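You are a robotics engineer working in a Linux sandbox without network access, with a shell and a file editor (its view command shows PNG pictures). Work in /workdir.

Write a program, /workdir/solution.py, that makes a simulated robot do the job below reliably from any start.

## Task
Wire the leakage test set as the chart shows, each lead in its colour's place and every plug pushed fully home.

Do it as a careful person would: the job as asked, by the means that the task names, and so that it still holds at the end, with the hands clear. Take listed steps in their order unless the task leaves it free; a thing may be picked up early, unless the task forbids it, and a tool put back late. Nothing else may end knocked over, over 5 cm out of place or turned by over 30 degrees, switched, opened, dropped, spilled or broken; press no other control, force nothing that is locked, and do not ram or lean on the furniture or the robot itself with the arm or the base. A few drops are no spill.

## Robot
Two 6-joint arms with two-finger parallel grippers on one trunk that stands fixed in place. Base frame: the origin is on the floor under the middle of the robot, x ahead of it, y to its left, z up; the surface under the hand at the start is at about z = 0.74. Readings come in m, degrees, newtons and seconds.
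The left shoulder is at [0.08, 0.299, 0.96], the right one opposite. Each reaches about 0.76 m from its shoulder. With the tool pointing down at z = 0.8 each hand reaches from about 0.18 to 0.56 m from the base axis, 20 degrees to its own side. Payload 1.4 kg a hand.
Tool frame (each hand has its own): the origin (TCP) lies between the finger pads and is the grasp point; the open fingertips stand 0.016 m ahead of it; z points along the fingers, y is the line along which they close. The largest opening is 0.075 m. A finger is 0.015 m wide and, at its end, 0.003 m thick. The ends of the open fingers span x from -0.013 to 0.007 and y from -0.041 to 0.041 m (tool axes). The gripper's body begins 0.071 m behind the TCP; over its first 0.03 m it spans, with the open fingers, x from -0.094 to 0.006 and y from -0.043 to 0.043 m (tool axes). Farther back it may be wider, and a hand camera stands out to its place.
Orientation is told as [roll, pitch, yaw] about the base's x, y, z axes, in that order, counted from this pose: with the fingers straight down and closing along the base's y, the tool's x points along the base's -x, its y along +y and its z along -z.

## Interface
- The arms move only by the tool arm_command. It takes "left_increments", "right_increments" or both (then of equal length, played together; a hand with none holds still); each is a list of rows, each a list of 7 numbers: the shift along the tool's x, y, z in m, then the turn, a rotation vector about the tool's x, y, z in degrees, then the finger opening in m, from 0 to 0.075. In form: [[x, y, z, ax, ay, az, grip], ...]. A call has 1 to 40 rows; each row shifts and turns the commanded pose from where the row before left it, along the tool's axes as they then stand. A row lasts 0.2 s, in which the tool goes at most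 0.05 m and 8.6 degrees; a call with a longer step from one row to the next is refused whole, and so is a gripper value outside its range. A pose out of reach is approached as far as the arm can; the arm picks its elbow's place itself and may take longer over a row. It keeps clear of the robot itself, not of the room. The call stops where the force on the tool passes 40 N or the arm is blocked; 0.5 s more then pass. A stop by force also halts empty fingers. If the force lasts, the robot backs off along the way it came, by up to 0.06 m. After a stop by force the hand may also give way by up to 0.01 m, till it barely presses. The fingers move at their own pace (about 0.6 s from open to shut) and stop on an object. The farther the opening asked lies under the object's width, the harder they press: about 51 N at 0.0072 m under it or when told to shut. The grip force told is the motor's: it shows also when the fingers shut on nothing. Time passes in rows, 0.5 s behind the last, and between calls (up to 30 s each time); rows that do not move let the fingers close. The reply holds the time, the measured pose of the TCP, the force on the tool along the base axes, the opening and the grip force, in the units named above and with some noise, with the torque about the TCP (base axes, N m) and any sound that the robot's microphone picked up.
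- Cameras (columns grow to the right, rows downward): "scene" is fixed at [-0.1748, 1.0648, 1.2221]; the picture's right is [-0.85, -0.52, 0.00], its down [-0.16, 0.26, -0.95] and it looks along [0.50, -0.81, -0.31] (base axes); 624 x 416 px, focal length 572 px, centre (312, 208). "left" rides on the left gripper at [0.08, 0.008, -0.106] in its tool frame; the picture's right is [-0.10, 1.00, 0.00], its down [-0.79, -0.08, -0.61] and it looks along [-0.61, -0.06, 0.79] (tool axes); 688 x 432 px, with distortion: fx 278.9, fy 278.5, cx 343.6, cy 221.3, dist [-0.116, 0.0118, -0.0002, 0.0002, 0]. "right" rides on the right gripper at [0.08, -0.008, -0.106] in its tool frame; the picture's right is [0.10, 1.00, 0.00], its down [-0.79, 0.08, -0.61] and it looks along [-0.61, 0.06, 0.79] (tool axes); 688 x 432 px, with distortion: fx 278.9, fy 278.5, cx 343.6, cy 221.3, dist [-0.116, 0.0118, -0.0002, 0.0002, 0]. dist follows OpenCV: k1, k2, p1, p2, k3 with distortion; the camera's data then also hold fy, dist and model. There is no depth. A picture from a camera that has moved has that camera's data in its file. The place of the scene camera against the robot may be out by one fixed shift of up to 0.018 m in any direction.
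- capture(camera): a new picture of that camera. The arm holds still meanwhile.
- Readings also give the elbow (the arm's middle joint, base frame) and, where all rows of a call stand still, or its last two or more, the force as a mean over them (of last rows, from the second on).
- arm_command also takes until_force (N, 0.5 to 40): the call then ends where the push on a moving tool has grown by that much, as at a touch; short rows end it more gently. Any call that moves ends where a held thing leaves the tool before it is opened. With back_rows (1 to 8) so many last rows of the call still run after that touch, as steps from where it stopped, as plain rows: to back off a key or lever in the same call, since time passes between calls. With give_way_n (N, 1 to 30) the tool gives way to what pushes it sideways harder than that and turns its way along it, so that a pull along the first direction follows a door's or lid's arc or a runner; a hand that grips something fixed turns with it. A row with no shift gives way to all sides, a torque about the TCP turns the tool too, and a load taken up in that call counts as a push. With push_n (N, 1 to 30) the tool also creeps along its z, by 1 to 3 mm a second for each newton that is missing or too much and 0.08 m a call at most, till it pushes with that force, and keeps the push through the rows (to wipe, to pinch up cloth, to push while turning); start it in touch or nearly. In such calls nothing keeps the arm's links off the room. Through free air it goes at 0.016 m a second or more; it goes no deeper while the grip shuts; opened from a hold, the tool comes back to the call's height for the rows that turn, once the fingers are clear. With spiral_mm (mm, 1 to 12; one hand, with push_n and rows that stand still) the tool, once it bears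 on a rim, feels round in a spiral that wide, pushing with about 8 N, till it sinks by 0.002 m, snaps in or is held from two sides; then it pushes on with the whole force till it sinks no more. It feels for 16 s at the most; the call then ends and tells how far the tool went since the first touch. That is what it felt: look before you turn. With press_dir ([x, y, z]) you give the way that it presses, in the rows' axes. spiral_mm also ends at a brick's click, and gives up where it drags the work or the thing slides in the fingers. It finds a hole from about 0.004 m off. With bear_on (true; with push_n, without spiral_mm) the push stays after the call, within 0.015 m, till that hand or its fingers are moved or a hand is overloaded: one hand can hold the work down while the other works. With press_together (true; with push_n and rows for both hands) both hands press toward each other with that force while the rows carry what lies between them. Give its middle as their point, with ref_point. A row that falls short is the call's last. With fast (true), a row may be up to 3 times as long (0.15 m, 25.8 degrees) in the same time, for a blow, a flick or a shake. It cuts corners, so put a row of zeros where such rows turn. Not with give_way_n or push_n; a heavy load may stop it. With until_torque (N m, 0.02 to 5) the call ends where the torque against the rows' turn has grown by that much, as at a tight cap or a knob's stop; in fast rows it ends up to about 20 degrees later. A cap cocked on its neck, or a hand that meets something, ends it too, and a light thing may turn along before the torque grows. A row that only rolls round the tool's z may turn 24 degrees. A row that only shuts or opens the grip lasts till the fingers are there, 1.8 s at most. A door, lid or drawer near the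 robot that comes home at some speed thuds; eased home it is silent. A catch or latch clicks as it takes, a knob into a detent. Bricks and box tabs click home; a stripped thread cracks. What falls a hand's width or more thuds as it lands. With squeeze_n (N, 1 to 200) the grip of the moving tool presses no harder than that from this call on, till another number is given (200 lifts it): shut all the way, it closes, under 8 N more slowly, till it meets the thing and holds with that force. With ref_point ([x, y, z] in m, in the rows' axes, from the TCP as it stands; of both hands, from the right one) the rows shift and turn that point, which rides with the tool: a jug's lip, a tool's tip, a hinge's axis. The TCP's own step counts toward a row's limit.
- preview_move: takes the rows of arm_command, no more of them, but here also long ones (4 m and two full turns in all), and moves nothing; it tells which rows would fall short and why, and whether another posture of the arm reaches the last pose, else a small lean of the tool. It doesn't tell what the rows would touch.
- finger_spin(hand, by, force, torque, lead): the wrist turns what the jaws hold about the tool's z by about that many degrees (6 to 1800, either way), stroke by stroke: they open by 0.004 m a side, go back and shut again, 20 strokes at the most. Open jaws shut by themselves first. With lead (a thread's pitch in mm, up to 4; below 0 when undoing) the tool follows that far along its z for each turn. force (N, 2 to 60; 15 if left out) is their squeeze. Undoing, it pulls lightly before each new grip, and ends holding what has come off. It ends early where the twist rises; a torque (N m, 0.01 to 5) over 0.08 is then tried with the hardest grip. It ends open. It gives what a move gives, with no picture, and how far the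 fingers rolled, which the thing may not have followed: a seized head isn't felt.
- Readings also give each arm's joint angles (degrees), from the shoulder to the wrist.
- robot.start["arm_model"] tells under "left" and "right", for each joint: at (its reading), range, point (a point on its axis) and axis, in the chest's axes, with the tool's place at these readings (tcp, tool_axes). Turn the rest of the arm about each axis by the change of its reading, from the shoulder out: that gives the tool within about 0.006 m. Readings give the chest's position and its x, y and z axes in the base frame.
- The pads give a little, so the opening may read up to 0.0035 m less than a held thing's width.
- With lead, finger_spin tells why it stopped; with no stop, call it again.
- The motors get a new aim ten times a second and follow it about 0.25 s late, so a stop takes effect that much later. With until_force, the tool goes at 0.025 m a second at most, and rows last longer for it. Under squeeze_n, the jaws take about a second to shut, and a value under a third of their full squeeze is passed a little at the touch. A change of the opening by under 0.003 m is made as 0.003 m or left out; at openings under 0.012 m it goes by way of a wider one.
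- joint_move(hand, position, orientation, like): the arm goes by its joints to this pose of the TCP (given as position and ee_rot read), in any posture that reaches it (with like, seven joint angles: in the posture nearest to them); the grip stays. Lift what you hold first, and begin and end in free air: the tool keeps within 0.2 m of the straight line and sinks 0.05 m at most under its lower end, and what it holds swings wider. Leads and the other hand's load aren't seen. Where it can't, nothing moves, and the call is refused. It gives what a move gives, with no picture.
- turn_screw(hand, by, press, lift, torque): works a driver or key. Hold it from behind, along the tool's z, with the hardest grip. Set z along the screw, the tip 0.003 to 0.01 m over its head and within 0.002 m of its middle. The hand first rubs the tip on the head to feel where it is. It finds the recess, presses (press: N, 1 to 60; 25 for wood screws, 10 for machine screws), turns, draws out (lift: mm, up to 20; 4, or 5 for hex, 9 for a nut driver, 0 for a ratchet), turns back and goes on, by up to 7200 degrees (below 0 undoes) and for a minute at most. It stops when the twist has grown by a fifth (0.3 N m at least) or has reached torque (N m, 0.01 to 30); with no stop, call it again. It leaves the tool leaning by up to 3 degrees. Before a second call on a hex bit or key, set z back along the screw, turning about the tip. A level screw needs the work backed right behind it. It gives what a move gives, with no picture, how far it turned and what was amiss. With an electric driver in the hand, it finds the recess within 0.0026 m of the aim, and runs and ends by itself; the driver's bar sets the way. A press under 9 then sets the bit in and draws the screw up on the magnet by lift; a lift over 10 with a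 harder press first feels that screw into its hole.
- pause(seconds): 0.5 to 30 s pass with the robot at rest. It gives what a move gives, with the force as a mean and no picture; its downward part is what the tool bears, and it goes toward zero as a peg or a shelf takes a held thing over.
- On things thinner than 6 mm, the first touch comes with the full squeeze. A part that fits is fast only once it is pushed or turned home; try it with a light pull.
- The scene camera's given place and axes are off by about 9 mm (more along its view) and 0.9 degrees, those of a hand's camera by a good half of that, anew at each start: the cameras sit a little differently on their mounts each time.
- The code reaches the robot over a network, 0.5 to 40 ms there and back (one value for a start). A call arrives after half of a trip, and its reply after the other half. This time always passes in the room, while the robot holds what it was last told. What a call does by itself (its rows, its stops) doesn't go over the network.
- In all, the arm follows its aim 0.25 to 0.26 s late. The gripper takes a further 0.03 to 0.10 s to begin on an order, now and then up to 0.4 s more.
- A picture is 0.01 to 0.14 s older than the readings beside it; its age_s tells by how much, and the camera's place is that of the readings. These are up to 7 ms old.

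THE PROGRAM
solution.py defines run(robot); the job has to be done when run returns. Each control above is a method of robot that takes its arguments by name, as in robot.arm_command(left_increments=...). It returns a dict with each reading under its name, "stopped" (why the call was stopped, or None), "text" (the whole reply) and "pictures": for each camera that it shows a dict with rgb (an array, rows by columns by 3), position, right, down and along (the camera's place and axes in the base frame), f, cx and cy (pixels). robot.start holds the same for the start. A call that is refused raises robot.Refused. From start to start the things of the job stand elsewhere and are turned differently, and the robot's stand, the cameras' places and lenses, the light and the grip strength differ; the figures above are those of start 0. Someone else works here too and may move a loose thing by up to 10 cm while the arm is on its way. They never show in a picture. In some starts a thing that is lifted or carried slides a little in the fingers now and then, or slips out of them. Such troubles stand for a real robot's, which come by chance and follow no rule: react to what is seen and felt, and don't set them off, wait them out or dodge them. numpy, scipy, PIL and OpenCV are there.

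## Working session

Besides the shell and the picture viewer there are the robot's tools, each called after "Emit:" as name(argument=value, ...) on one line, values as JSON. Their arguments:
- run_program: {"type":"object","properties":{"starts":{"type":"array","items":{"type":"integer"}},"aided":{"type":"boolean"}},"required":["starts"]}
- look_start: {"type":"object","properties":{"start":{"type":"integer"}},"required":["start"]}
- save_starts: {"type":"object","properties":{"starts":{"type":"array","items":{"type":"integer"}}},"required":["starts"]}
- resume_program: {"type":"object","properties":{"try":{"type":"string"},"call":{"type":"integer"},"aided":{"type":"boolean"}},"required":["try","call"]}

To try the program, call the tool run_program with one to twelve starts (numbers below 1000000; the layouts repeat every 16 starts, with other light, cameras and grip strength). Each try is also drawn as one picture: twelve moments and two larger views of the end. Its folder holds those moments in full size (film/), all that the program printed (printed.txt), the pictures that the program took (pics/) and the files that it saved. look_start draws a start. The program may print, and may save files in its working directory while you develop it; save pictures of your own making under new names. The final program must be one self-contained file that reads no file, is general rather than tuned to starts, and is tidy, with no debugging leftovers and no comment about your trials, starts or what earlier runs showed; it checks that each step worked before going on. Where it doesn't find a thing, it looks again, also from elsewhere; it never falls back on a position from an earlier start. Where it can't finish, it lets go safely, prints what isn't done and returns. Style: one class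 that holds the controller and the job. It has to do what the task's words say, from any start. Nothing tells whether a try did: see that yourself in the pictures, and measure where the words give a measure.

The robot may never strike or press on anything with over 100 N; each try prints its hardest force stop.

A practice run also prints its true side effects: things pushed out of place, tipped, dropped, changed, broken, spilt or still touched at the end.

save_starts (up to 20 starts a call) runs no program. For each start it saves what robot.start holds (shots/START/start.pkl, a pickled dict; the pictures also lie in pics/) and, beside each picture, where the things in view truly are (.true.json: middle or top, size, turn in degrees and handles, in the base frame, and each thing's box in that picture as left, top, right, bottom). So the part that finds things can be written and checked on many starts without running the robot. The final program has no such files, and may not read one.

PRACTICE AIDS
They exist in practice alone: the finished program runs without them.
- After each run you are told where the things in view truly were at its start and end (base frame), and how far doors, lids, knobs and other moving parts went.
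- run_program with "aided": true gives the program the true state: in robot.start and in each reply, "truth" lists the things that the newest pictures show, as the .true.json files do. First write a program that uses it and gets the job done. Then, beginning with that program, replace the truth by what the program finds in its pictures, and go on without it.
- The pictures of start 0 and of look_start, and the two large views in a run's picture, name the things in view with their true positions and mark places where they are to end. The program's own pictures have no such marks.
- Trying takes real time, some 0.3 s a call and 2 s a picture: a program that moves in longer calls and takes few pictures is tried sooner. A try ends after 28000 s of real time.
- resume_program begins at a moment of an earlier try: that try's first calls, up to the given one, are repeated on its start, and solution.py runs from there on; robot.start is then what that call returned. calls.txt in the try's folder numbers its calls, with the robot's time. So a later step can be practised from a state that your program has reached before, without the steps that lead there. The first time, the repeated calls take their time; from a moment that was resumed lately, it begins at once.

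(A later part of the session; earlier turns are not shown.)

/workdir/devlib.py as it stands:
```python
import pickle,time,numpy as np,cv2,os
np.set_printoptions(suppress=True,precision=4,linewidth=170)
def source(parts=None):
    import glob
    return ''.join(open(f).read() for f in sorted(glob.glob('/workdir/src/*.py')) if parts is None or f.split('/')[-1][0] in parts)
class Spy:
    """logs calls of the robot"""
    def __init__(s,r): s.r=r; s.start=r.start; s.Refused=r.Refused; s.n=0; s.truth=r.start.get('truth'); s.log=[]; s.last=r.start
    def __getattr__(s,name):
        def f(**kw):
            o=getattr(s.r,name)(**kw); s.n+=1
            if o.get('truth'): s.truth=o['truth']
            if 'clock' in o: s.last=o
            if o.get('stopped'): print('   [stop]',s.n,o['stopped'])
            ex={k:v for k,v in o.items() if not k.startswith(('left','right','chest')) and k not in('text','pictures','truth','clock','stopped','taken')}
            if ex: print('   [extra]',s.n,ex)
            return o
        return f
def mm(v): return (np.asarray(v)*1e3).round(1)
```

Emit:
run_program(starts=[1], aided=true)

```text
start 1: the program ran to its end; ended at 68 s after 71 calls; force stops 0; side effects: none; picture: runs/004_start1/film.png
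truly, at the start (base frame, m): blue test lead middle [0.349, 0.356, 0.743]; blue banana plug middle [0.469, 0.356, 0.747], turned -102.0 degrees; blue banana plug middle [0.46, 0.311, 0.747], turned -102.0 degrees; black test lead middle [0.353, 0.21, 0.743]; black banana plug middle [0.466, 0.249, 0.747], turned -82.0 degrees; black banana plug middle [0.473, 0.204, 0.747], turned -82.0 degrees; green test lead middle [0.375, 0.12, 0.743]; green banana plug middle [0.491, 0.15, 0.747], turned -86.0 degrees; green banana plug middle [0.494, 0.104, 0.747], turned -86.0 degrees; red test lead middle [0.297, 0.001, 0.745]; red banana plug middle [0.398, 0.066, 0.747], turned -66.0 degrees; red banana plug middle [0.416, 0.022, 0.747], turned -72.0 degrees; yellow test lead middle [0.332, 0.001, 0.743]; yellow banana plug middle [0.444, -0.042, 0.747], turned -122.0 degrees; yellow banana plug middle [0.42, -0.081, 0.747], turned -121.0 degrees; dial panel middle [0.38, -0.388, 0.768], turned -90.0 degrees
truly, at the end (base frame, m): blue test lead middle [0.349, 0.356, 0.743]; blue banana plug middle [0.469, 0.356, 0.747], turned -102.0 degrees; blue banana plug middle [0.46, 0.311, 0.747], turned -102.0 degrees; black test lead middle [0.353, 0.21, 0.743]; black banana plug middle [0.466, 0.249, 0.747], turned -82.0 degrees; black banana plug middle [0.473, 0.204, 0.747], turned -82.0 degrees; green test lead middle [0.387, 0.148, 0.745]; green banana plug middle [0.514, 0.199, 0.747], turned -79.0 degrees; green banana plug middle [0.494, 0.104, 0.747], turned -87.0 degrees; red test lead middle [0.297, 0.001, 0.745]; red banana plug middle [0.398, 0.066, 0.747], turned -66.0 degrees; red banana plug middle [0.416, 0.022, 0.747], turned -72.0 degrees; yellow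 test lead middle [0.332, 0.001, 0.743]; yellow banana plug middle [0.444, -0.042, 0.747], turned -122.0 degrees; yellow banana plug middle [0.42, -0.081, 0.747], turned -121.0 degrees; dial panel middle [0.38, -0.388, 0.768], turned -90.0 degrees
 37 hand [-76.   65.6  32.8] F [2.5, -0.2, -1.5] gap 0.0132 58.2
stand pic 38 fit 231 [-0.4 -0.1 -0.5] [-0.07 -0.05  0.02] hand [-76.   64.9  33.3] [([0.482, 0.193, 0.777], 2.0, 90), ([0.494, 0.104, 0.747], 4.0, 90)]
slip [ 0.1  0.  -0.1  3.1 -9.2  1. ] 0.7543859649122807 tip [-31.8  -0.9  -2.9]
True
near n 46 hand [-52.3  67.   35.1] F [0.0, 0.0, -1.2] gap 0.0132 58.3
near pic 47 fit 259 [-0.3 -0.1 -0.2] [-0.14 -0.04 -0.03] hand [-51.9  66.7  35.8] [([0.506, 0.194, 0.78], 2.0, 91), ([0.494, 0.104, 0.747], 4.0, 90)]
slip [ 0.5  0.  -0.2 -2.5 -9.7 -3.4] 0.7719298245614035 tip [-7.3  0.5  0.1]
True
near n 50 hand [-48.7  66.8  34.9] F [-2.4, 0.8, 0.1] gap 0.0132 58.2
near pic 51 fit 261 [-0.9  0.1 -0.3] [-0.17 -0.15 -0.02] hand [-48.6  65.7  35.6] [([0.51, 0.193, 0.78], 1.0, 91), ([0.494, 0.104, 0.747], 4.0, 90)]
push n 52 hand [-45.4  66.2  35.1] F [-1.9, 0.1, -0.2] gap 0.0132 58.2
push n 53 hand [-42.1  66.7  34.8] F [-1.4, 1.0, -0.7] gap 0.0132 57.8
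push n 54 hand [-40.8  66.3  34.5] F [-2.1, 0.8, 0.7] gap 0.0132 57.7
push n 55 hand [-39.4  66.5  34.7] F [-4.3, 0.8, 2.2] gap 0.0132 58.7
push pic 56 fit 271 [-1.3 -0.1 -0.6] [-0.15 -0.13  0.02] hand [-39.6  65.2  35.4] [([0.519, 0.193, 0.78], 1.0, 90), ([0.494, 0.104, 0.747], 4.0, 90)]
push n 57 hand [-39.1  66.7  34.9] F [-4.7, 0.7, 3.6] gap 0.0132 58.0
push n 58 hand [-39.1  67.3  35.1] F [-6.3, -0.2, 5.5] gap 0.0132 57.9
push n 59 hand [-38.7  67.6  35.4] F [-8.1, -0.1, 7.9] gap 0.0132 57.9
push n 60 hand [-38.3  67.7  35.4] F [-8.6, 0.2, 8.9] gap 0.0129 58.2
push pic 61 fit 271 [-1.3  0.3 -1.4] [-0.2  -0.25  0.04] hand [-39.1  65.6  36.9] [([0.519, 0.193, 0.781], 1.0, 88), ([0.494, 0.104, 0.747], 4.0, 90)]
push n 62 hand [-38.1  67.7  35.8] F [-10.2, -1.0, 9.4] gap 0.0129 58.0
push n 63 hand [-38.2  67.6  36.1] F [-11.1, 0.6, 11.1] gap 0.0129 58.6
push n 64 hand [-38.   67.8  36.2] F [-11.7, -0.5, 13.3] gap 0.0129 58.1
push n 65 hand [-37.6  67.7  36.4] F [-12.5, 1.3, 15.2] gap 0.0129 58.1
push pic 66 fit 270 [-1.5  0.4 -2. ] [-0.22 -0.25  0.07] hand [-38.7  65.8  38.5] [([0.52, 0.193, 0.782], 0.0, 85), ([0.494, 0.104, 0.747], 3.0, 90)]
open n 67 hand [-23.3  65.4  36.1] F [-6.4, 0.6, 7.1] gap 0.0219 0.2
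open pic 68 fit 264 [-1.3  0.3 -1.1] [-0.23 -0.23  0.03] hand [-23.8  63.7  37.4] [([0.514, 0.199, 0.747], 11.0, 90), ([0.494, 0.104, 0.747], 3.0, 90)]
away pic 70 fit 293 [ 0.2 -0.7  0. ] [-0.21  0.08 -0.11] hand [-23.1  64.4  64.9] [([0.514, 0.199, 0.747], 11.0, 90), ([0.494, 0.104, 0.747], 3.0, 90)]
```

```bash
cd /workdir; ls; wc -l src/*.py devlib.py solution.py; cat src/0_head.py src/1_arm.py
```

```text
__pycache__
a1.py
a2.py
a3.py
a4.py
a5.py
a6.py
a7.py
an.py
ba.pkl
dev.py
devlib.py
init.pkl
mont.py
pics
pred.pkl
pred0.pkl
runs
shots
solution.py
src
start0
t1.py
v
  112 src/0_head.py
   98 src/1_arm.py
  266 src/2_see.py
  124 src/3_plug.py
   86 src/4_move.py
   19 devlib.py
   34 solution.py
  739 total
"""Wire the leakage test set as its chart shows.

All work is planned in the bench frame: its origin lies on the bench top under the middle of the
instruments' fronts, x points into the instruments, y to the left along them and z up.  Each hand's
camera finds this frame from the sockets and panels, which also calibrates the arm's readings.
A plug's frame lies in the middle of its body, with x along the pin.  A hand's frame lies between
the lowest corners of its fingertips, with the tool's axes.  Poses are 4 x 4 matrices.
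"""
import itertools
from types import SimpleNamespace

import cv2
import numpy as np
from scipy.spatial.transform import Rotation

HANDS = ("left", "right")
SIDE = {"left": 1, "right": -1}
JOINTS = [0, 1, 3, 4, 5, 6]
FINGERS_DOWN = np.diag([-1.0, 1.0, -1.0])

# The test set (m): sockets from left to right, panels as (middle, half width).
SOCKET_Y = np.array([205.5, 165.5, 105.5, 65.5, 10.5, -29.5, -69.5, -125.5, -165.5, -205.5]) / 1000
SOCKET_Z, SOCKET_RADIUS = 0.040, 0.00785
PANELS = np.array([[185.5, 47.0], [85.5, 41.6], [-29.5, 62.2], [-165.5, 62.1]]) / 1000
PANEL_TOP = 0.072

# A plug (m): half its body, the rounding of its edges, its pin and its strain relief.
BODY, ROUNDING = np.array([0.0157, 0.0068, 0.0068]), 0.0018
PIN_TIP, PIN_RADIUS = 0.0327, 0.002
RELIEF_END, RELIEF_RADII = -0.028, (0.0045, 0.0024)

# The leads' hues, as log(R/G) and log(B/G) less those of the bench top.
HUES = {"blue": (-0.35, 0.57), "green": (-0.70, -0.62), "red": (1.20, -0.18), "yellow": (0.30, -1.15),
        "black": (0.17, -0.08)}

# The fingertips in the tool frame, and the corners of a finger from its tip (y outward).
FINGERTIPS = np.array([0.007, 0.0, 0.016])
FINGER = np.array([[0, 0, 0], [0, 2, 0], [-12, 0, 0], [-12, 2, 0], [0, 24, -56], [0, 26, -72], [0, 2, -72],
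                   [-75, 2, -68], [-75, 26, -68]]) / 1000
OPEN = 0.075


def pose(position=(0, 0, 0), turn=(0, 0, 0)):
    """The pose with this position and this rotation vector (radians)."""
    result = np.eye(4)
    result[:3, :3] = cv2.Rodrigues(np.array(turn, float))[0]
    result[:3, 3] = position
    return result


def twist(transform):
    """Position and rotation vector of a pose, as six numbers."""
    return np.r_[transform[:3, 3], Rotation.from_matrix(transform[:3, :3]).as_rotvec()]


def inverse(transform):
    return np.linalg.inv(transform)


def apply(transform, points):
    return np.asarray(points) @ transform[:3, :3].T + transform[:3, 3]


def unit(vectors):
    return vectors / np.linalg.norm(vectors, axis=-1, keepdims=True)


def heading(transform):
    """The direction of a pose's x axis on the bench (radians)."""
    return np.arctan2(transform[1, 0], transform[0, 0])


def hand_pose(position, yaw, tilt):
    """A hand whose fingers lean forward by tilt and which faces along yaw (degrees)."""
    result = pose(position, (0, 0, np.radians(yaw))) @ pose(turn=(0, -np.radians(tilt), 0))
    result[:3, :3] = result[:3, :3] @ FINGERS_DOWN
    return result


def sample(image, pixels):
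    """The image's values at an array of (column, row) places."""
    flat = pixels.reshape(-1, 2).astype(np.float32)
    padded = np.r_[flat, np.zeros((1024 - len(flat) % 1024, 2), np.float32)].reshape(-1, 1024, 2)
    values = cv2.remap(image, padded, None, cv2.INTER_LINEAR, borderMode=cv2.BORDER_REPLICATE)
    return values.reshape(padded.size // 2, -1)[:len(flat)].reshape(pixels.shape[:-1] + image.shape[2:])


def ramp(values, low, high):
    return np.clip((values - low) / (high - low), 0, 1)


class LeakageSetWiring:
    """Controller and job: finds the test set, reads the chart and plugs the five leads in."""

    class Stuck(Exception):
        """A step did not work; the text tells which."""

    def __init__(self, robot):
        self.robot = robot
        self.reading = robot.start
        self.arm = robot.start["arm_model"]
        self.chest = np.array(robot.start["chest position"])
        self.grip = {hand: robot.start[hand + "_finger_gap"] for hand in HANDS}
        self.mount = {hand: inverse(self.tool_reading(hand)) @ self.camera_reading(robot.start["pictures"][hand])
                      for hand in HANDS}
        self.fingertips = {hand: inverse(self.mount[hand]) @ pose(FINGERTIPS) for hand in HANDS}
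        self.errors, self.error_spread = self.expected_errors()
        self.sightings = []
        self.bench_colour = {}
        self.chart = None
        self.plugged = {}

    # ---------------------------------------------------------------- the arms and their errors

    def tool_reading(self, hand):
        result = pose(self.reading[hand + "_position"])
        angles = self.reading[hand + "_ee_rot"]
        result[:3, :3] = Rotation.from_euler("xyz", angles, degrees=True).as_matrix() @ FINGERS_DOWN
        return result

    def joint_reading(self, hand):
        return np.array(self.reading[hand + "_joint angles"])[JOINTS]

    @staticmethod
    def camera_reading(picture):
        result = pose(picture["position"])
        result[:3, :3] = Rotation.from_matrix(np.c_[picture["right"], picture["down"], picture["along"]]).as_matrix()
        return result

    @staticmethod
    def expected_errors():
        """Mean and spread of the unknowns: the bench's place (x, y, z, yaw), then for each arm six
        joint offsets, three compliances (per N m of gravity) and the shift and turn of its camera."""
        mean = np.r_[np.zeros(6), np.radians([0.03, 0.06, 0.45]), np.zeros(6)]
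        spread = np.r_[np.radians([0.5, 0.5, 0.6, 2.5, 2.5, 2.5, 0.05, 0.08, 0.25]), [0.005] * 3, [0.01] * 3]
        return np.r_[0.5, 0.0, 0.74, 0.0, mean, mean], np.r_[0.3, 0.3, 0.01, 0.05, spread, spread]

    @staticmethod
    def turn_about(axis, point, angle):
        result = pose(turn=axis * angle)
        result[:3, 3] = point - result[:3, :3] @ point
        return result

    def posture(self, hand, joints):
        """Axes, gravity torques and tool pose of an arm at these joint angles, in the base frame."""
        model, moved, axes, points = self.arm[hand], pose(self.chest), [], []
        for index, angle in zip(JOINTS, joints):
            axes.append(moved[:3, :3] @ unit(np.array(model["axis"][index])))
            points.append(apply(moved, model["point"][index]))
            moved = self.turn_about(axes[-1], points[-1], np.radians(angle - model["at"][index])) @ moved
        tool = pose(model["tcp"])
        tool[:3, :3] = Rotation.from_matrix(np.array(model["tool_axes"]).T).as_matrix()
        tool, axes, points = moved @ tool, np.array(axes), np.array(points)
        masses = np.array([points[2], points[3], 0.6 * points[5] + 0.4 * tool[:3, 3]])
        weights = 9.81 * np.array([[0, 0, 0], [1.5, 1, 1], [0, 1, 1], [0, 0, 1], [0, 0, 1], [0, 0, 1]])
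        levers = weights @ masses - weights.sum(1)[:, None] * points
        torques = (np.cross(levers, [0, 0, -1]) * axes).sum(1)
        return SimpleNamespace(joints=joints, axes=axes, points=points, torques=torques, tool=tool)

    def corrections(self, hand, posture, errors=None):
        """The poses (before, after) that turn a camera's reading into its true pose on the bench."""
        errors = self.errors if errors is None else errors
        own = errors[4:19] if hand == "left" else errors[19:]
        angles = own[:6] + np.r_[0, own[6:9], own[8], 0] * posture.torques
        before = inverse(pose(errors[:3], (0, 0, errors[3])))
        for axis, point, angle in zip(posture.axes, posture.points, angles):
            before = before @ self.turn_about(axis, point, angle)
        return before, pose(own[9:12], own[12:])

    def where(self, hand):
        """The hand's true pose on the bench."""
        before, after = self.corrections(hand, self.posture(hand, self.joint_reading(hand)))
        return before @ self.tool_reading(hand) @ self.mount[hand] @ after @ self.fingertips[hand]

    def aim_for(self, hand, target):
        """The tool reading that puts the hand at a pose, and the degrees that the joints have to spare."""
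        limits = np.array(self.arm[hand]["range"])[JOINTS]
        posture = self.posture(hand, np.array([0.0, 25.0, 100.0, 40.0, 90.0, 0.0]))
        for _ in range(25):
            before, after = self.corrections(hand, posture)
            aim = inverse(before) @ target @ inverse(self.mount[hand] @ after @ self.fingertips[hand])
            miss = np.r_[aim[:3, 3] - posture.tool[:3, 3], twist(aim @ inverse(posture.tool))[3:]]
            if np.abs(miss).max() < 2e-4:
                return aim, min((posture.joints - limits[:, 0]).min(), (limits[:, 1] - posture.joints).min())
            jacobian = np.c_[np.cross(posture.axes, posture.tool[:3, 3] - posture.points), posture.axes].T
            step = np.degrees(np.linalg.solve(jacobian.T @ jacobian + 1e-5 * np.eye(6), jacobian.T @ miss))
            posture = self.posture(hand, posture.joints + step * min(1, 25 / np.abs(step).max()))
        return aim, -90.0

    def calibrate(self):
        """Fit the bench's place and the arms' errors to all sightings of the instruments."""
        mean, spread = self.expected_errors()
        nudges = np.diag(spread * 1e-3)

        def misses(errors, sighting):
            before, after = self.corrections(sighting.hand, sighting.posture, errors)
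            return sighting.weight @ twist(before @ sighting.read @ after @ sighting.inverse)

        for _ in range(4):
            normal, gradient = np.diag(spread ** -2), (self.errors - mean) / spread ** 2
            for sighting in self.sightings:
                miss = misses(self.errors, sighting)
                jacobian = np.zeros((6, len(mean)))
                for i in np.r_[0:4, 4:19] if sighting.hand == "left" else np.r_[0:4, 19:34]:
                    jacobian[:, i] = (misses(self.errors + nudges[i], sighting) - miss) / nudges[i, i]
                trust = 1 / max(1, np.linalg.norm(miss) / 3)
                normal += trust * jacobian.T @ jacobian
                gradient += trust * jacobian.T @ miss
            self.errors = self.errors - np.linalg.solve(normal, gradient)
```

```bash
cd /workdir; cat src/2_see.py src/3_plug.py
```

```text
    # ---------------------------------------------------------------- pictures and outlines

    def snap(self, hand):
        """A picture of this hand's camera, with the camera's pose as the readings give it."""
        lens = self.robot.capture(camera=hand)["pictures"][hand]
        view = SimpleNamespace(hand=hand, lens=lens, read=self.camera_reading(lens),
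                               rgb=cv2.GaussianBlur(np.asarray(lens["rgb"], np.float32), (0, 0), 0.6),
                               posture=self.posture(hand, self.joint_reading(hand)),
                               gap=self.reading[hand + "_finger_gap"], maps={})
        self.predict(view)
        return view

    def look(self, hand):
        """A picture whose camera pose is trued on the instruments, as far as they show."""
        view = self.snap(hand)
        self.fit_panels(view, np.r_[[0.0015] * 3, [0.005] * 3], (4, 3, 2))
        return view

    def predict(self, view):
        before, after = self.corrections(view.hand, view.posture)
        view.pose = before @ view.read @ after

    def hand_in(self, view):
        return view.pose @ self.fingertips[view.hand]

    @staticmethod
    def project(lens, points):
        """Pixels of points in the camera's frame; those outside the lens's field land far off."""
        depth = np.maximum(points[..., 2], 1e-3)
        x, y = points[..., 0] / depth, points[..., 1] / depth
        k1, k2, p1, p2, k3 = lens["dist"]
        r2 = x * x + y * y
        inner = np.minimum(r2, 4.0)
        gain = 1 + inner * (k1 + inner * (k2 + inner * k3))
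        u = lens["f"] * (x * gain + 2 * p1 * x * y + p2 * (r2 + 2 * x * x)) + lens["cx"]
        v = lens["fy"] * (y * gain + p1 * (r2 + 2 * y * y) + 2 * p2 * x * y) + lens["cy"]
        return np.clip(np.stack([u, v], -1), -5000, 5000)

    @staticmethod
    def rays(lens, pixels):
        """Unit directions of pixels in the camera's frame."""
        matrix = np.array([[lens["f"], 0, lens["cx"]], [0, lens["fy"], lens["cy"]], [0, 0, 1]])
        flat = cv2.undistortPointsIter(np.array(pixels, float).reshape(-1, 1, 2), matrix, np.array(lens["dist"], float),
                                       None, None, (cv2.TERM_CRITERIA_COUNT, 30, 0)).reshape(-1, 2)
        return unit(np.c_[flat, np.ones(len(flat))])

    def pixels(self, view, points):
        return self.project(view.lens, apply(inverse(view.pose), points))

    def cover(self, view, mask, points):
        """Mark in the mask what the hull of these points (camera frame) hides."""
        hull = cv2.convexHull(np.round(self.project(view.lens, points) * 8).astype(np.int32))
        cv2.fillConvexPoly(mask, hull, 1, shift=3)

    def clear_mask(self, view):
        """1 where neither the gripper nor a plugged plug hides the bench or the instruments."""
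        if "clear" not in view.maps:
            mask = np.zeros(view.rgb.shape[:2], np.float32)
            for side in (-1, 1):
                corners = (FINGER + [0, view.gap / 2, 0]) * [1, side, 1]
                self.cover(view, mask, apply(self.fingertips[view.hand], corners))
            body = list(itertools.product((-0.1, 0.003), (-0.048, 0.048), (-0.1, -0.068)))
            self.cover(view, mask, apply(self.fingertips[view.hand], body))
            plug = np.array(list(itertools.product((-1, 1), repeat=3))) * BODY
            for socket in self.plugged:
                self.cover(view, mask, apply(inverse(view.pose) @ self.seat(socket), plug))
            mask[[0, -1]] = mask[:, [0, -1]] = 1
            view.maps["clear"] = 1 - cv2.dilate(mask, np.ones((5, 5)))
        return view.maps["clear"]

    @staticmethod
    def find_edges(image, pixels, normals, reach):
        """Distance along each normal to the nearby place where the image falls off, and that fall."""
        steps = np.arange(-reach - 1, reach + 1.01, 0.5)
        beside = np.array([-1.0, 0.0, 1.0])[:, None, None] * (normals[:, ::-1] * [1, -1])
        places = pixels[:, None] + steps[:, None] * normals[:, None] + beside[:, :, None]
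        profile = sample(image, places).mean(0).reshape(len(pixels), len(steps), -1)
        change, steps = profile[:, :-2] - profile[:, 2:], steps[1:-1]
        fall = np.sqrt((change ** 2).mean(2)) * np.where(change.sum(2) > 0, 1, 0.3)
        peaks = (fall[:, 1:-1] >= fall[:, :-2]) & (fall[:, 1:-1] > fall[:, 2:])
        best = (peaks * fall[:, 1:-1] * np.exp(-0.5 * (steps[1:-1] / reach) ** 2)).argmax(1) + 1
        index = np.arange(len(pixels))
        before, top, after = (fall[index, best + k] for k in (-1, 0, 1))
        fraction = np.clip((before - after) / np.minimum(before - 2 * top + after, -1e-6), -1, 1)
        return steps[best] + 0.25 * fraction, top * peaks[index, best - 1]

    def outline_in(self, lens, points, normals, tangents):
        """Pixels and outward picture normals of outline points (camera frame)."""
        pixels = self.project(lens, points)
        along = self.project(lens, points + 1e-4 * tangents) - pixels
        outward = self.project(lens, points + 1e-4 * normals) - pixels
        across = unit(along[:, ::-1] * [1, -1] + 1e-9)
        return pixels, across * np.where((across * outward).sum(1) < 0, -1, 1)[:, None]

    def align(self, lens, placed, points, targets, normals, prior, spread, tolerance):
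        """Move a thing's pose in the camera's frame until its points lie on their edges.
        Returns the pose, the pixel misses and the information that the edges give."""
        def misses(step):
            moved = apply(placed @ pose(step[:3], step[3:]), points)
            return ((self.project(lens, moved) - targets) * normals).sum(1)

        miss, step = misses(np.zeros(6)), np.zeros(6)
        jacobian = np.array([(misses(nudge) - miss) / 1e-5 for nudge in 1e-5 * np.eye(6)]).T
        strayed = twist(inverse(prior) @ placed)
        for scale in np.r_[np.linspace(4 * tolerance, tolerance, 8), [tolerance] * 8]:
            weighted = jacobian.T / (1 + ((miss + jacobian @ step) / scale) ** 2)
            information = weighted @ jacobian
            step = -np.linalg.solve(information + spread, weighted @ miss + spread @ strayed)
        return placed @ pose(step[:3], step[3:]), miss + jacobian @ step, information

    # ---------------------------------------------------------------- the instruments

    @staticmethod
    def seat(socket):
        """The pose of a plug that is fully home."""
        return pose((-BODY[0], SOCKET_Y[socket], SOCKET_Z))

    def panel_outline(self):
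        """Points on the rims of the free sockets and the panels, with normals that leave the grey."""
        angles = np.arange(16) * np.pi / 8
        ring = np.c_[0 * angles, np.cos(angles), np.sin(angles)]
        parts = [([0, y, SOCKET_Z] + SOCKET_RADIUS * ring, -ring)
                 for socket, y in enumerate(SOCKET_Y) if socket not in self.plugged]
        for middle, half in PANELS:
            top = np.linspace([0, middle - 0.9 * half, PANEL_TOP], [0, middle + 0.9 * half, PANEL_TOP], 20)
            parts.append((top, np.tile([0.0, 0.0, 1.0], (20, 1))))
            for side in (-1.0, 1.0):
                edge = np.linspace([0, middle + side * half, 0.009], [0, middle + side * half, PANEL_TOP - 0.005], 14)
                parts.append((edge, np.tile([0.0, side, 0.0], (14, 1))))
        return np.vstack([part[0] for part in parts]), np.vstack([part[1] for part in parts])

    def fit_panels(self, view, spread, reaches):
        """True the view's pose on the panels' edges; returns how many fit and their information."""
        points, normals = self.panel_outline()
        placed = prior = inverse(view.pose)
        lever = np.eye(6)
        lever[:3, 3:] = np.cross(np.eye(3), view.pose[:3, 3]).T
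        stiffness = lever.T @ np.diag(spread ** -2) @ lever
        for reach in reaches:
            turn = placed[:3, :3].T
            pixels, across = self.outline_in(view.lens, apply(placed, points), normals @ turn,
                                             np.cross([1, 0, 0], normals) @ turn)
            offsets, falls = self.find_edges(view.rgb, pixels, across, reach)
            found = (sample(self.clear_mask(view), pixels) > 0.99) & (falls > 0.04 * sample(view.rgb, pixels).mean(1) + 0.5)
            if found.sum() < 40:
                return 0, None
            targets = pixels + offsets[:, None] * across
            placed, miss, information = self.align(view.lens, placed, points[found], targets[found], across[found],
                                                   prior, stiffness, reach / 5)
        view.pose = inverse(placed)
        return (np.abs(miss) < 0.5).sum(), information

    def sighting(self, view, information):
        """What a view tells about the arm's errors, allowing for the play of the joints."""
        lever = np.eye(6)
        lever[:3, 3:] = -np.cross(np.eye(3), view.pose[:3, 3]).T
        play = lever @ np.diag(np.r_[[0.0007] * 3, [0.0025] * 3] ** 2) @ lever.T
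        covariance = np.linalg.inv(information + np.eye(6)) + play
        return SimpleNamespace(hand=view.hand, posture=view.posture, read=view.read, inverse=inverse(view.pose),
                               weight=np.linalg.inv(np.linalg.cholesky(covariance)))

    @staticmethod
    def dark_discs(view):
        """Pixels and contrast of dark discs on a lighter ground."""
        grey = np.log(view.rgb.mean(2) + 8)
        best = np.zeros_like(grey)
        for radius, flatness in itertools.product((4, 5, 6.3, 8, 10, 12.5), (0.7, 1.0)):
            smooth = cv2.GaussianBlur(grey, (0, 0), 0.2 * radius)
            contrast = []
            for angle in np.arange(8) * np.pi / 4:
                dx, dy = radius * np.cos(angle), radius * flatness * np.sin(angle)
                outer, inner = (cv2.warpAffine(smooth, np.float32([[1, 0, k * dx], [0, 1, k * dy]]), grey.shape[::-1],
                                               borderMode=cv2.BORDER_REPLICATE) for k in (1.4, 0.6))
                contrast.append(outer - inner)
            best = np.maximum(best, (np.min(contrast, 0) + np.mean(contrast, 0) - np.std(contrast, 0)) / 2)
        rows, columns = np.nonzero((best == cv2.dilate(best, np.ones((9, 9)))) & (best > 0.15))
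        order = np.argsort(-best[rows, columns])[:40]
        return np.c_[columns, rows][order].astype(float), best[rows, columns][order]

    def find_sockets(self, view):
        """Match the row of sockets with no idea of its place; returns a sighting or None."""
        pixels, contrast = self.dark_discs(view)
        rays = self.rays(view.lens, pixels) @ view.read[:3, :3].T if len(pixels) else []
        worth, lines = np.minimum(2 * contrast, 1), set()
        for first, second in itertools.combinations(rays, 2):
            normal = unit(np.cross(first, second))
            if abs(normal[1]) < 0.5:
                lines.add(tuple(np.nonzero(np.abs(rays @ normal) * view.lens["f"] < 2)[0]))
        triples = SOCKET_Y[np.array(list(itertools.combinations(range(10), 3)))]
        share = (triples[:, 0] - triples[:, 1]) / (triples[:, 0] - triples[:, 2])
        best_score, best = 0, None
        for line in sorted(lines, key=lambda members: -worth[list(members)].sum())[:4]:
            line = np.array(sorted(line, key=lambda index: -rays[index, 1]))
            for left, middle, right in itertools.combinations(rays[line], 3):
                parts = np.linalg.lstsq(np.c_[left, right], middle, rcond=None)[0]
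                first = np.outer(parts[0] / (1 - share), left)
                span = first - np.outer(parts[1] / share, right)
                first *= ((triples[:, 0] - triples[:, 2]) / np.linalg.norm(span, axis=1))[:, None]
                span = unit(span)
                rows = first[:, None] + (SOCKET_Y - triples[:, :1])[..., None] * span[:, None]
                height = rows[:, :, 2].mean(1) + view.read[2, 3] - self.errors[2] - SOCKET_Z
                for row in rows[(span[:, 1] > 0.9) & (np.abs(span[:, 2]) < 0.17) & (np.abs(height) < 0.07)]:
                    miss = np.linalg.norm(np.cross(row[:, None], rays[line]), axis=2) / 0.003
                    score = (np.clip(1 - miss.min(1) ** 2, 0, 1) * worth[line[miss.argmin(1)]]).sum()
                    if score > best_score:
                        best_score, best = score, (row, miss.min(1) < 1, line[miss.argmin(1)])
        if best is None or best[1].sum() < 8:
            return None
        row, matched, discs = best
        along = unit(row[0] - row[-1])
        ahead = unit(np.cross(along, [0, 0, 1]))
        bench = pose()
        bench[:3, :3] = np.c_[ahead, along, np.cross(ahead, along)]
        bench[:3, 3] = view.read[:3, 3] + row.mean(0) - bench[:3, :3] @ [0, SOCKET_Y.mean(), SOCKET_Z]
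        points = np.repeat(np.c_[np.zeros(10), SOCKET_Y, np.full(10, SOCKET_Z)][matched], 2, 0)
        placed = inverse(view.read) @ bench
        placed, _, information = self.align(view.lens, placed, points, np.repeat(pixels[discs[matched]], 2, 0),
                                            np.tile(np.eye(2), (matched.sum(), 1)), placed, 100 * np.eye(6), 1.0)
        view.pose = inverse(placed)
        return self.sighting(view, information)

    def refit_views(self, views):
        """Calibrate on the panels' edges in these views; returns the views in which they fit."""
        for leans in (np.radians([-3, -1.5, 0, 1.5, 3]), [0.0]):
            sightings, good = [], []
            for view in views:
                self.predict(view)
                start, fits = view.pose, []
                for lean in leans:
                    view.pose = self.turn_about(np.array([0, 1, 0]), np.array([0, 0, SOCKET_Z]), lean) @ start
                    fits.append(self.fit_panels(view, np.r_[[0.01] * 3, [0.03] * 3], (5, 3, 2, 2)) + (view.pose,))
                count, information, view.pose = max(fits, key=lambda fit: fit[0])
                if count > 110:
                    sightings.append(self.sighting(view, information))
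                    good.append(view)
            if len(good) < 3:
                return []
            self.sightings = [old for old in self.sightings if old.hand != views[0].hand] + sightings
            self.calibrate()
        return good

    def find_fingertips(self, views):
        """Place the fingertips in the camera's frame, from pictures with the fingers open."""
        hand, lens = views[0].hand, views[0].lens
        grey = np.sort([view.rgb.mean(2) / np.median(view.rgb) for view in views], 0)[-2:].mean(0)
        nominal = inverse(self.mount[hand]) @ pose(FINGERTIPS)
        tips = []
        for side in (-1, 1):
            corner = self.project(lens, apply(nominal, [0, side * views[0].gap / 2, 0]))
            grid = corner + np.stack(np.meshgrid(*[np.arange(-34, 34, 0.25)] * 2), -1)
            patch = sample(grey.astype(np.float32), grid)
            dark = patch < (np.percentile(patch, 4) + np.percentile(patch, 70)) / 2
            labels = cv2.connectedComponents(dark.astype(np.uint8))[1]
            finger = grid[labels == np.bincount(labels[-1], dark[-1]).argmax()]
            end = finger[finger[:, 1] < finger[:, 1].min() + 1.6]
            tips.append([end[:, 0].mean(), finger[:, 1].min()])
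        rays = self.rays(lens, tips)
        across = nominal[:3, 1]
        depths = np.linalg.lstsq(np.c_[-rays[0], rays[1]], across * (views[0].gap + 0.0022), rcond=None)[0]
        found = nominal.copy()
        found[:3, 3] = depths @ rays / 2
        if np.linalg.norm(found[:3, 3] - nominal[:3, 3]) > 0.02:
            return False
        self.fingertips[hand] = found
        return True

    # ---------------------------------------------------------------- the plugs

    def note_bench_colour(self, views):
        grid = np.array(list(itertools.product(np.arange(-0.2, -0.02, 0.01), np.arange(-0.2, 0.2, 0.01), [0])))
        colours = []
        for view in views:
            pixels = self.pixels(view, grid)
            colours.append(sample(view.rgb, pixels)[sample(self.clear_mask(view), pixels) > 0.99])
        self.bench_colour[views[0].hand] = np.median(np.vstack(colours), 0)

    def likeness(self, view, colour):
        """How much each pixel looks like the lead of this colour (0 to 1)."""
        if colour not in view.maps:
            bench = self.bench_colour[view.hand]
            smooth = cv2.GaussianBlur(view.rgb, (0, 0), 0.9) if colour == "black" else view.rgb
            logs = np.log((smooth + 5 * bench / bench.mean()) / bench)
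            hue = np.stack([logs[..., 0] - logs[..., 1], logs[..., 2] - logs[..., 1]], -1)
            own = np.array(HUES[colour])
            share = hue @ own / (own @ own)
            aside = np.abs(hue @ [own[1], -own[0]]) / np.linalg.norm(own)
            if colour == "black":
                lit = cv2.GaussianBlur(cv2.morphologyEx(logs.mean(2), cv2.MORPH_CLOSE, np.ones((61, 61))), (0, 0), 5)
                result = (ramp(share, 0.15, 0.55) * ramp(share, 3.0, 2.2) * ramp(aside, 0.3, 0.2)
                          * ramp(lit - logs.mean(2), 0.2, 0.5))
            else:
                result = ramp(share, 0.25, 0.55) * ramp(aside - 0.4 * share * np.linalg.norm(own), 0.15, 0.0)
            view.maps[colour] = result.astype(np.float32)
        return view.maps[colour]

    def contrast(self, view, colour):
        """A picture that is bright on this colour's plugs and, but for black, blind to shadows."""
        bench = unit(self.bench_colour[view.hand])
        if colour == "black":
            return -view.rgb.mean(2)
        own = bench * np.exp([HUES[colour][0], 0, HUES[colour][1]])
        return (view.rgb @ unit(own - bench * (own @ bench))).astype(np.float32)

    @staticmethod
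    def plug_outline(eye):
        """Points and normals of a plug's outline seen from eye, and their part: 0 body, 1 relief, 2 pin."""
        core, parts = BODY - ROUNDING, []
        for axis, first, second in itertools.product(range(3), (-1, 1), (-1, 1)):
            i, j = (axis + 1) % 3, (axis + 2) % 3
            if (first * eye[i] > core[i]) != (second * eye[j] > core[j]):
                edge = np.zeros((12 if axis == 0 else 7, 3))
                edge[:, i], edge[:, j] = first * core[i], second * core[j]
                edge[:, axis] = np.linspace(-0.9, 0.9, len(edge)) * core[axis]
                normal = unit(np.cross(np.eye(3)[axis], eye - edge[0]))
                normal *= np.sign(normal[i] * first + normal[j] * second)
                parts.append((edge + ROUNDING * normal, normal, 0))
        side, share = unit(np.cross([1, 0, 0], eye)), np.linspace(0.15, 0.85, 6)[:, None]
        for normal in (side, -side):
            radii = RELIEF_RADII[0] + share * (RELIEF_RADII[1] - RELIEF_RADII[0])
            parts.append(((-BODY[0] + share * (RELIEF_END + BODY[0])) * [1, 0, 0] + radii * normal, normal, 1))
            parts.append(((BODY[0] + share * (PIN_TIP - BODY[0])) * [1, 0, 0] + PIN_RADIUS * normal, normal, 2))
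        points = np.vstack([part[0] for part in parts])
        normals = np.vstack([np.tile(part[1], (len(part[0]), 1)) for part in parts])
        kinds = np.concatenate([np.full(len(part[0]), part[2]) for part in parts])
        sight = eye - points + 1e-9
        ends = np.sort([(sign * (BODY + 0.0005) - points) / sight for sign in (-1, 1)], 0)
        behind_body = (kinds > 0) & (ends[0].max(1) < ends[1].min(1)) & (ends[1].min(1) > 0)
        width = np.where(points[:, 0] < 0, RELIEF_RADII[0], PIN_RADIUS) + 0.0007
        crossed = (kinds == 0) & (np.abs(points @ side) < width) & (np.abs(points[:, 0]) > core[0] - 1e-4)
        shown = ~behind_body & ~(crossed & (points[:, 0] < 0))
        return points[shown], normals[shown], kinds[shown]

    def fit_plug(self, view, colour, guess, spread, reaches=(4, 3, 2, 2), mask=None):
        """True a plug's pose on its outline; returns it with the share of the outline that fits."""
        image, likeness = self.contrast(view, colour), self.likeness(view, colour)
        mask = self.clear_mask(view) if mask is None else mask
        placed = prior = inverse(view.pose) @ guess
        for reach in reaches:
            points, normals, kinds = self.plug_outline(inverse(placed)[:3, 3])
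            seen, outward = apply(placed, points), normals @ placed[:3, :3].T
            pixels, across = self.outline_in(view.lens, seen, outward, unit(np.cross(seen, outward)))
            offsets, falls = self.find_edges(image, pixels, across, reach)
            targets = pixels + offsets[:, None] * across
            shown = (sample(mask, pixels) > 0.99) & (kinds < 2)
            found = shown & (falls > 1.0) & (sample(likeness, targets - 2 * across) > 0.25)
            if found.sum() < 12:
                return guess, 0.0
            placed, miss, _ = self.align(view.lens, placed, points[found], targets[found], across[found],
                                         prior, np.diag(np.asarray(spread) ** -2), reach / 4)
        return view.pose @ placed, (np.abs(miss) < 1).sum() / max(shown.sum(), 0.6 * len(points))

    def find_plugs(self, view, colour, around=None):
        """The plugs of one colour that lie on the bench, best first, each with a score (0 to 1)."""
        likeness, clear = self.likeness(view, colour), self.clear_mask(view)
        xs, ys = np.arange(-0.42, -0.008, 0.0015), np.arange(-0.45, 0.45, 0.0015)
        grid = np.stack(np.meshgrid(xs, ys, [0.008]), -1)[:, :, 0]
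        top = sample(likeness * clear, self.pixels(view, grid))
        if around is not None:
            top *= np.linalg.norm(grid[..., :2] - around[:2], axis=-1) < 0.05
        thick = cv2.GaussianBlur(top, (0, 0), 3)
        peaks = (thick == cv2.dilate(thick, np.ones((15, 15)))) & (thick > 0.5)
        shifts = np.array(list(itertools.product(*[np.arange(-0.009, 0.0091, 0.003)] * 2, [0])))
        inside = np.array(list(itertools.product(np.linspace(-0.8, 0.8, 5), (-0.6, 0.6), (-0.6, 0.6)))) * BODY
        ends = np.array([[x, 0, 0] for x in (-0.020, -0.024, -0.028, -0.032, 0.027, 0.030, 0.033, 0.036)])

        def match(centre, yaw, offsets):
            guess = pose(centre, (0, 0, yaw))
            points, normals, kinds = self.plug_outline(apply(inverse(guess), view.pose[:3, 3]))
            outside = (points + 0.0025 * normals)[kinds < 2]
            pixels = self.pixels(view, apply(guess, np.vstack([inside, ends, outside])) + offsets[:, None])
            shown = sample(clear, pixels)
            values = shown * sample(likeness, pixels) + (1 - shown) * 0.45
            body, tail, pin, rim = (part.mean(1) for part in np.split(values, len(inside) + np.array([0, 4, 8]), 1))
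            return 0.75 * (body - rim) + 0.25 * (tail - pin)

        plugs = []
        for centre in grid[peaks][np.argsort(-thick[peaks])][:10]:
            centre, yaws = np.r_[centre[:2], 0.007], np.radians(np.arange(0, 360, 12))
            scores = np.array([match(centre, yaw, shifts) for yaw in yaws])
            turn, shift = np.unravel_index(scores.argmax(), scores.shape)
            if scores.max() < 0.35:
                continue
            lying = pose(centre + shifts[shift], (0, 0, yaws[turn]))
            found, share = self.fit_plug(view, colour, lying, [0.01, 0.01, 0.0006, 0.03, 0.03, 0.3])
            score = (share + match(found[:3, 3], heading(found), np.zeros((1, 3)))[0]) / 2
            plugs.append(SimpleNamespace(pose=found, score=score))
        plugs.sort(key=lambda plug: -plug.score)
        return [plug for index, plug in enumerate(plugs) if plug.score > 0.4 and all(
            np.linalg.norm(plug.pose[:3, 3] - other.pose[:3, 3]) > 0.012 for other in plugs[:index])]
```

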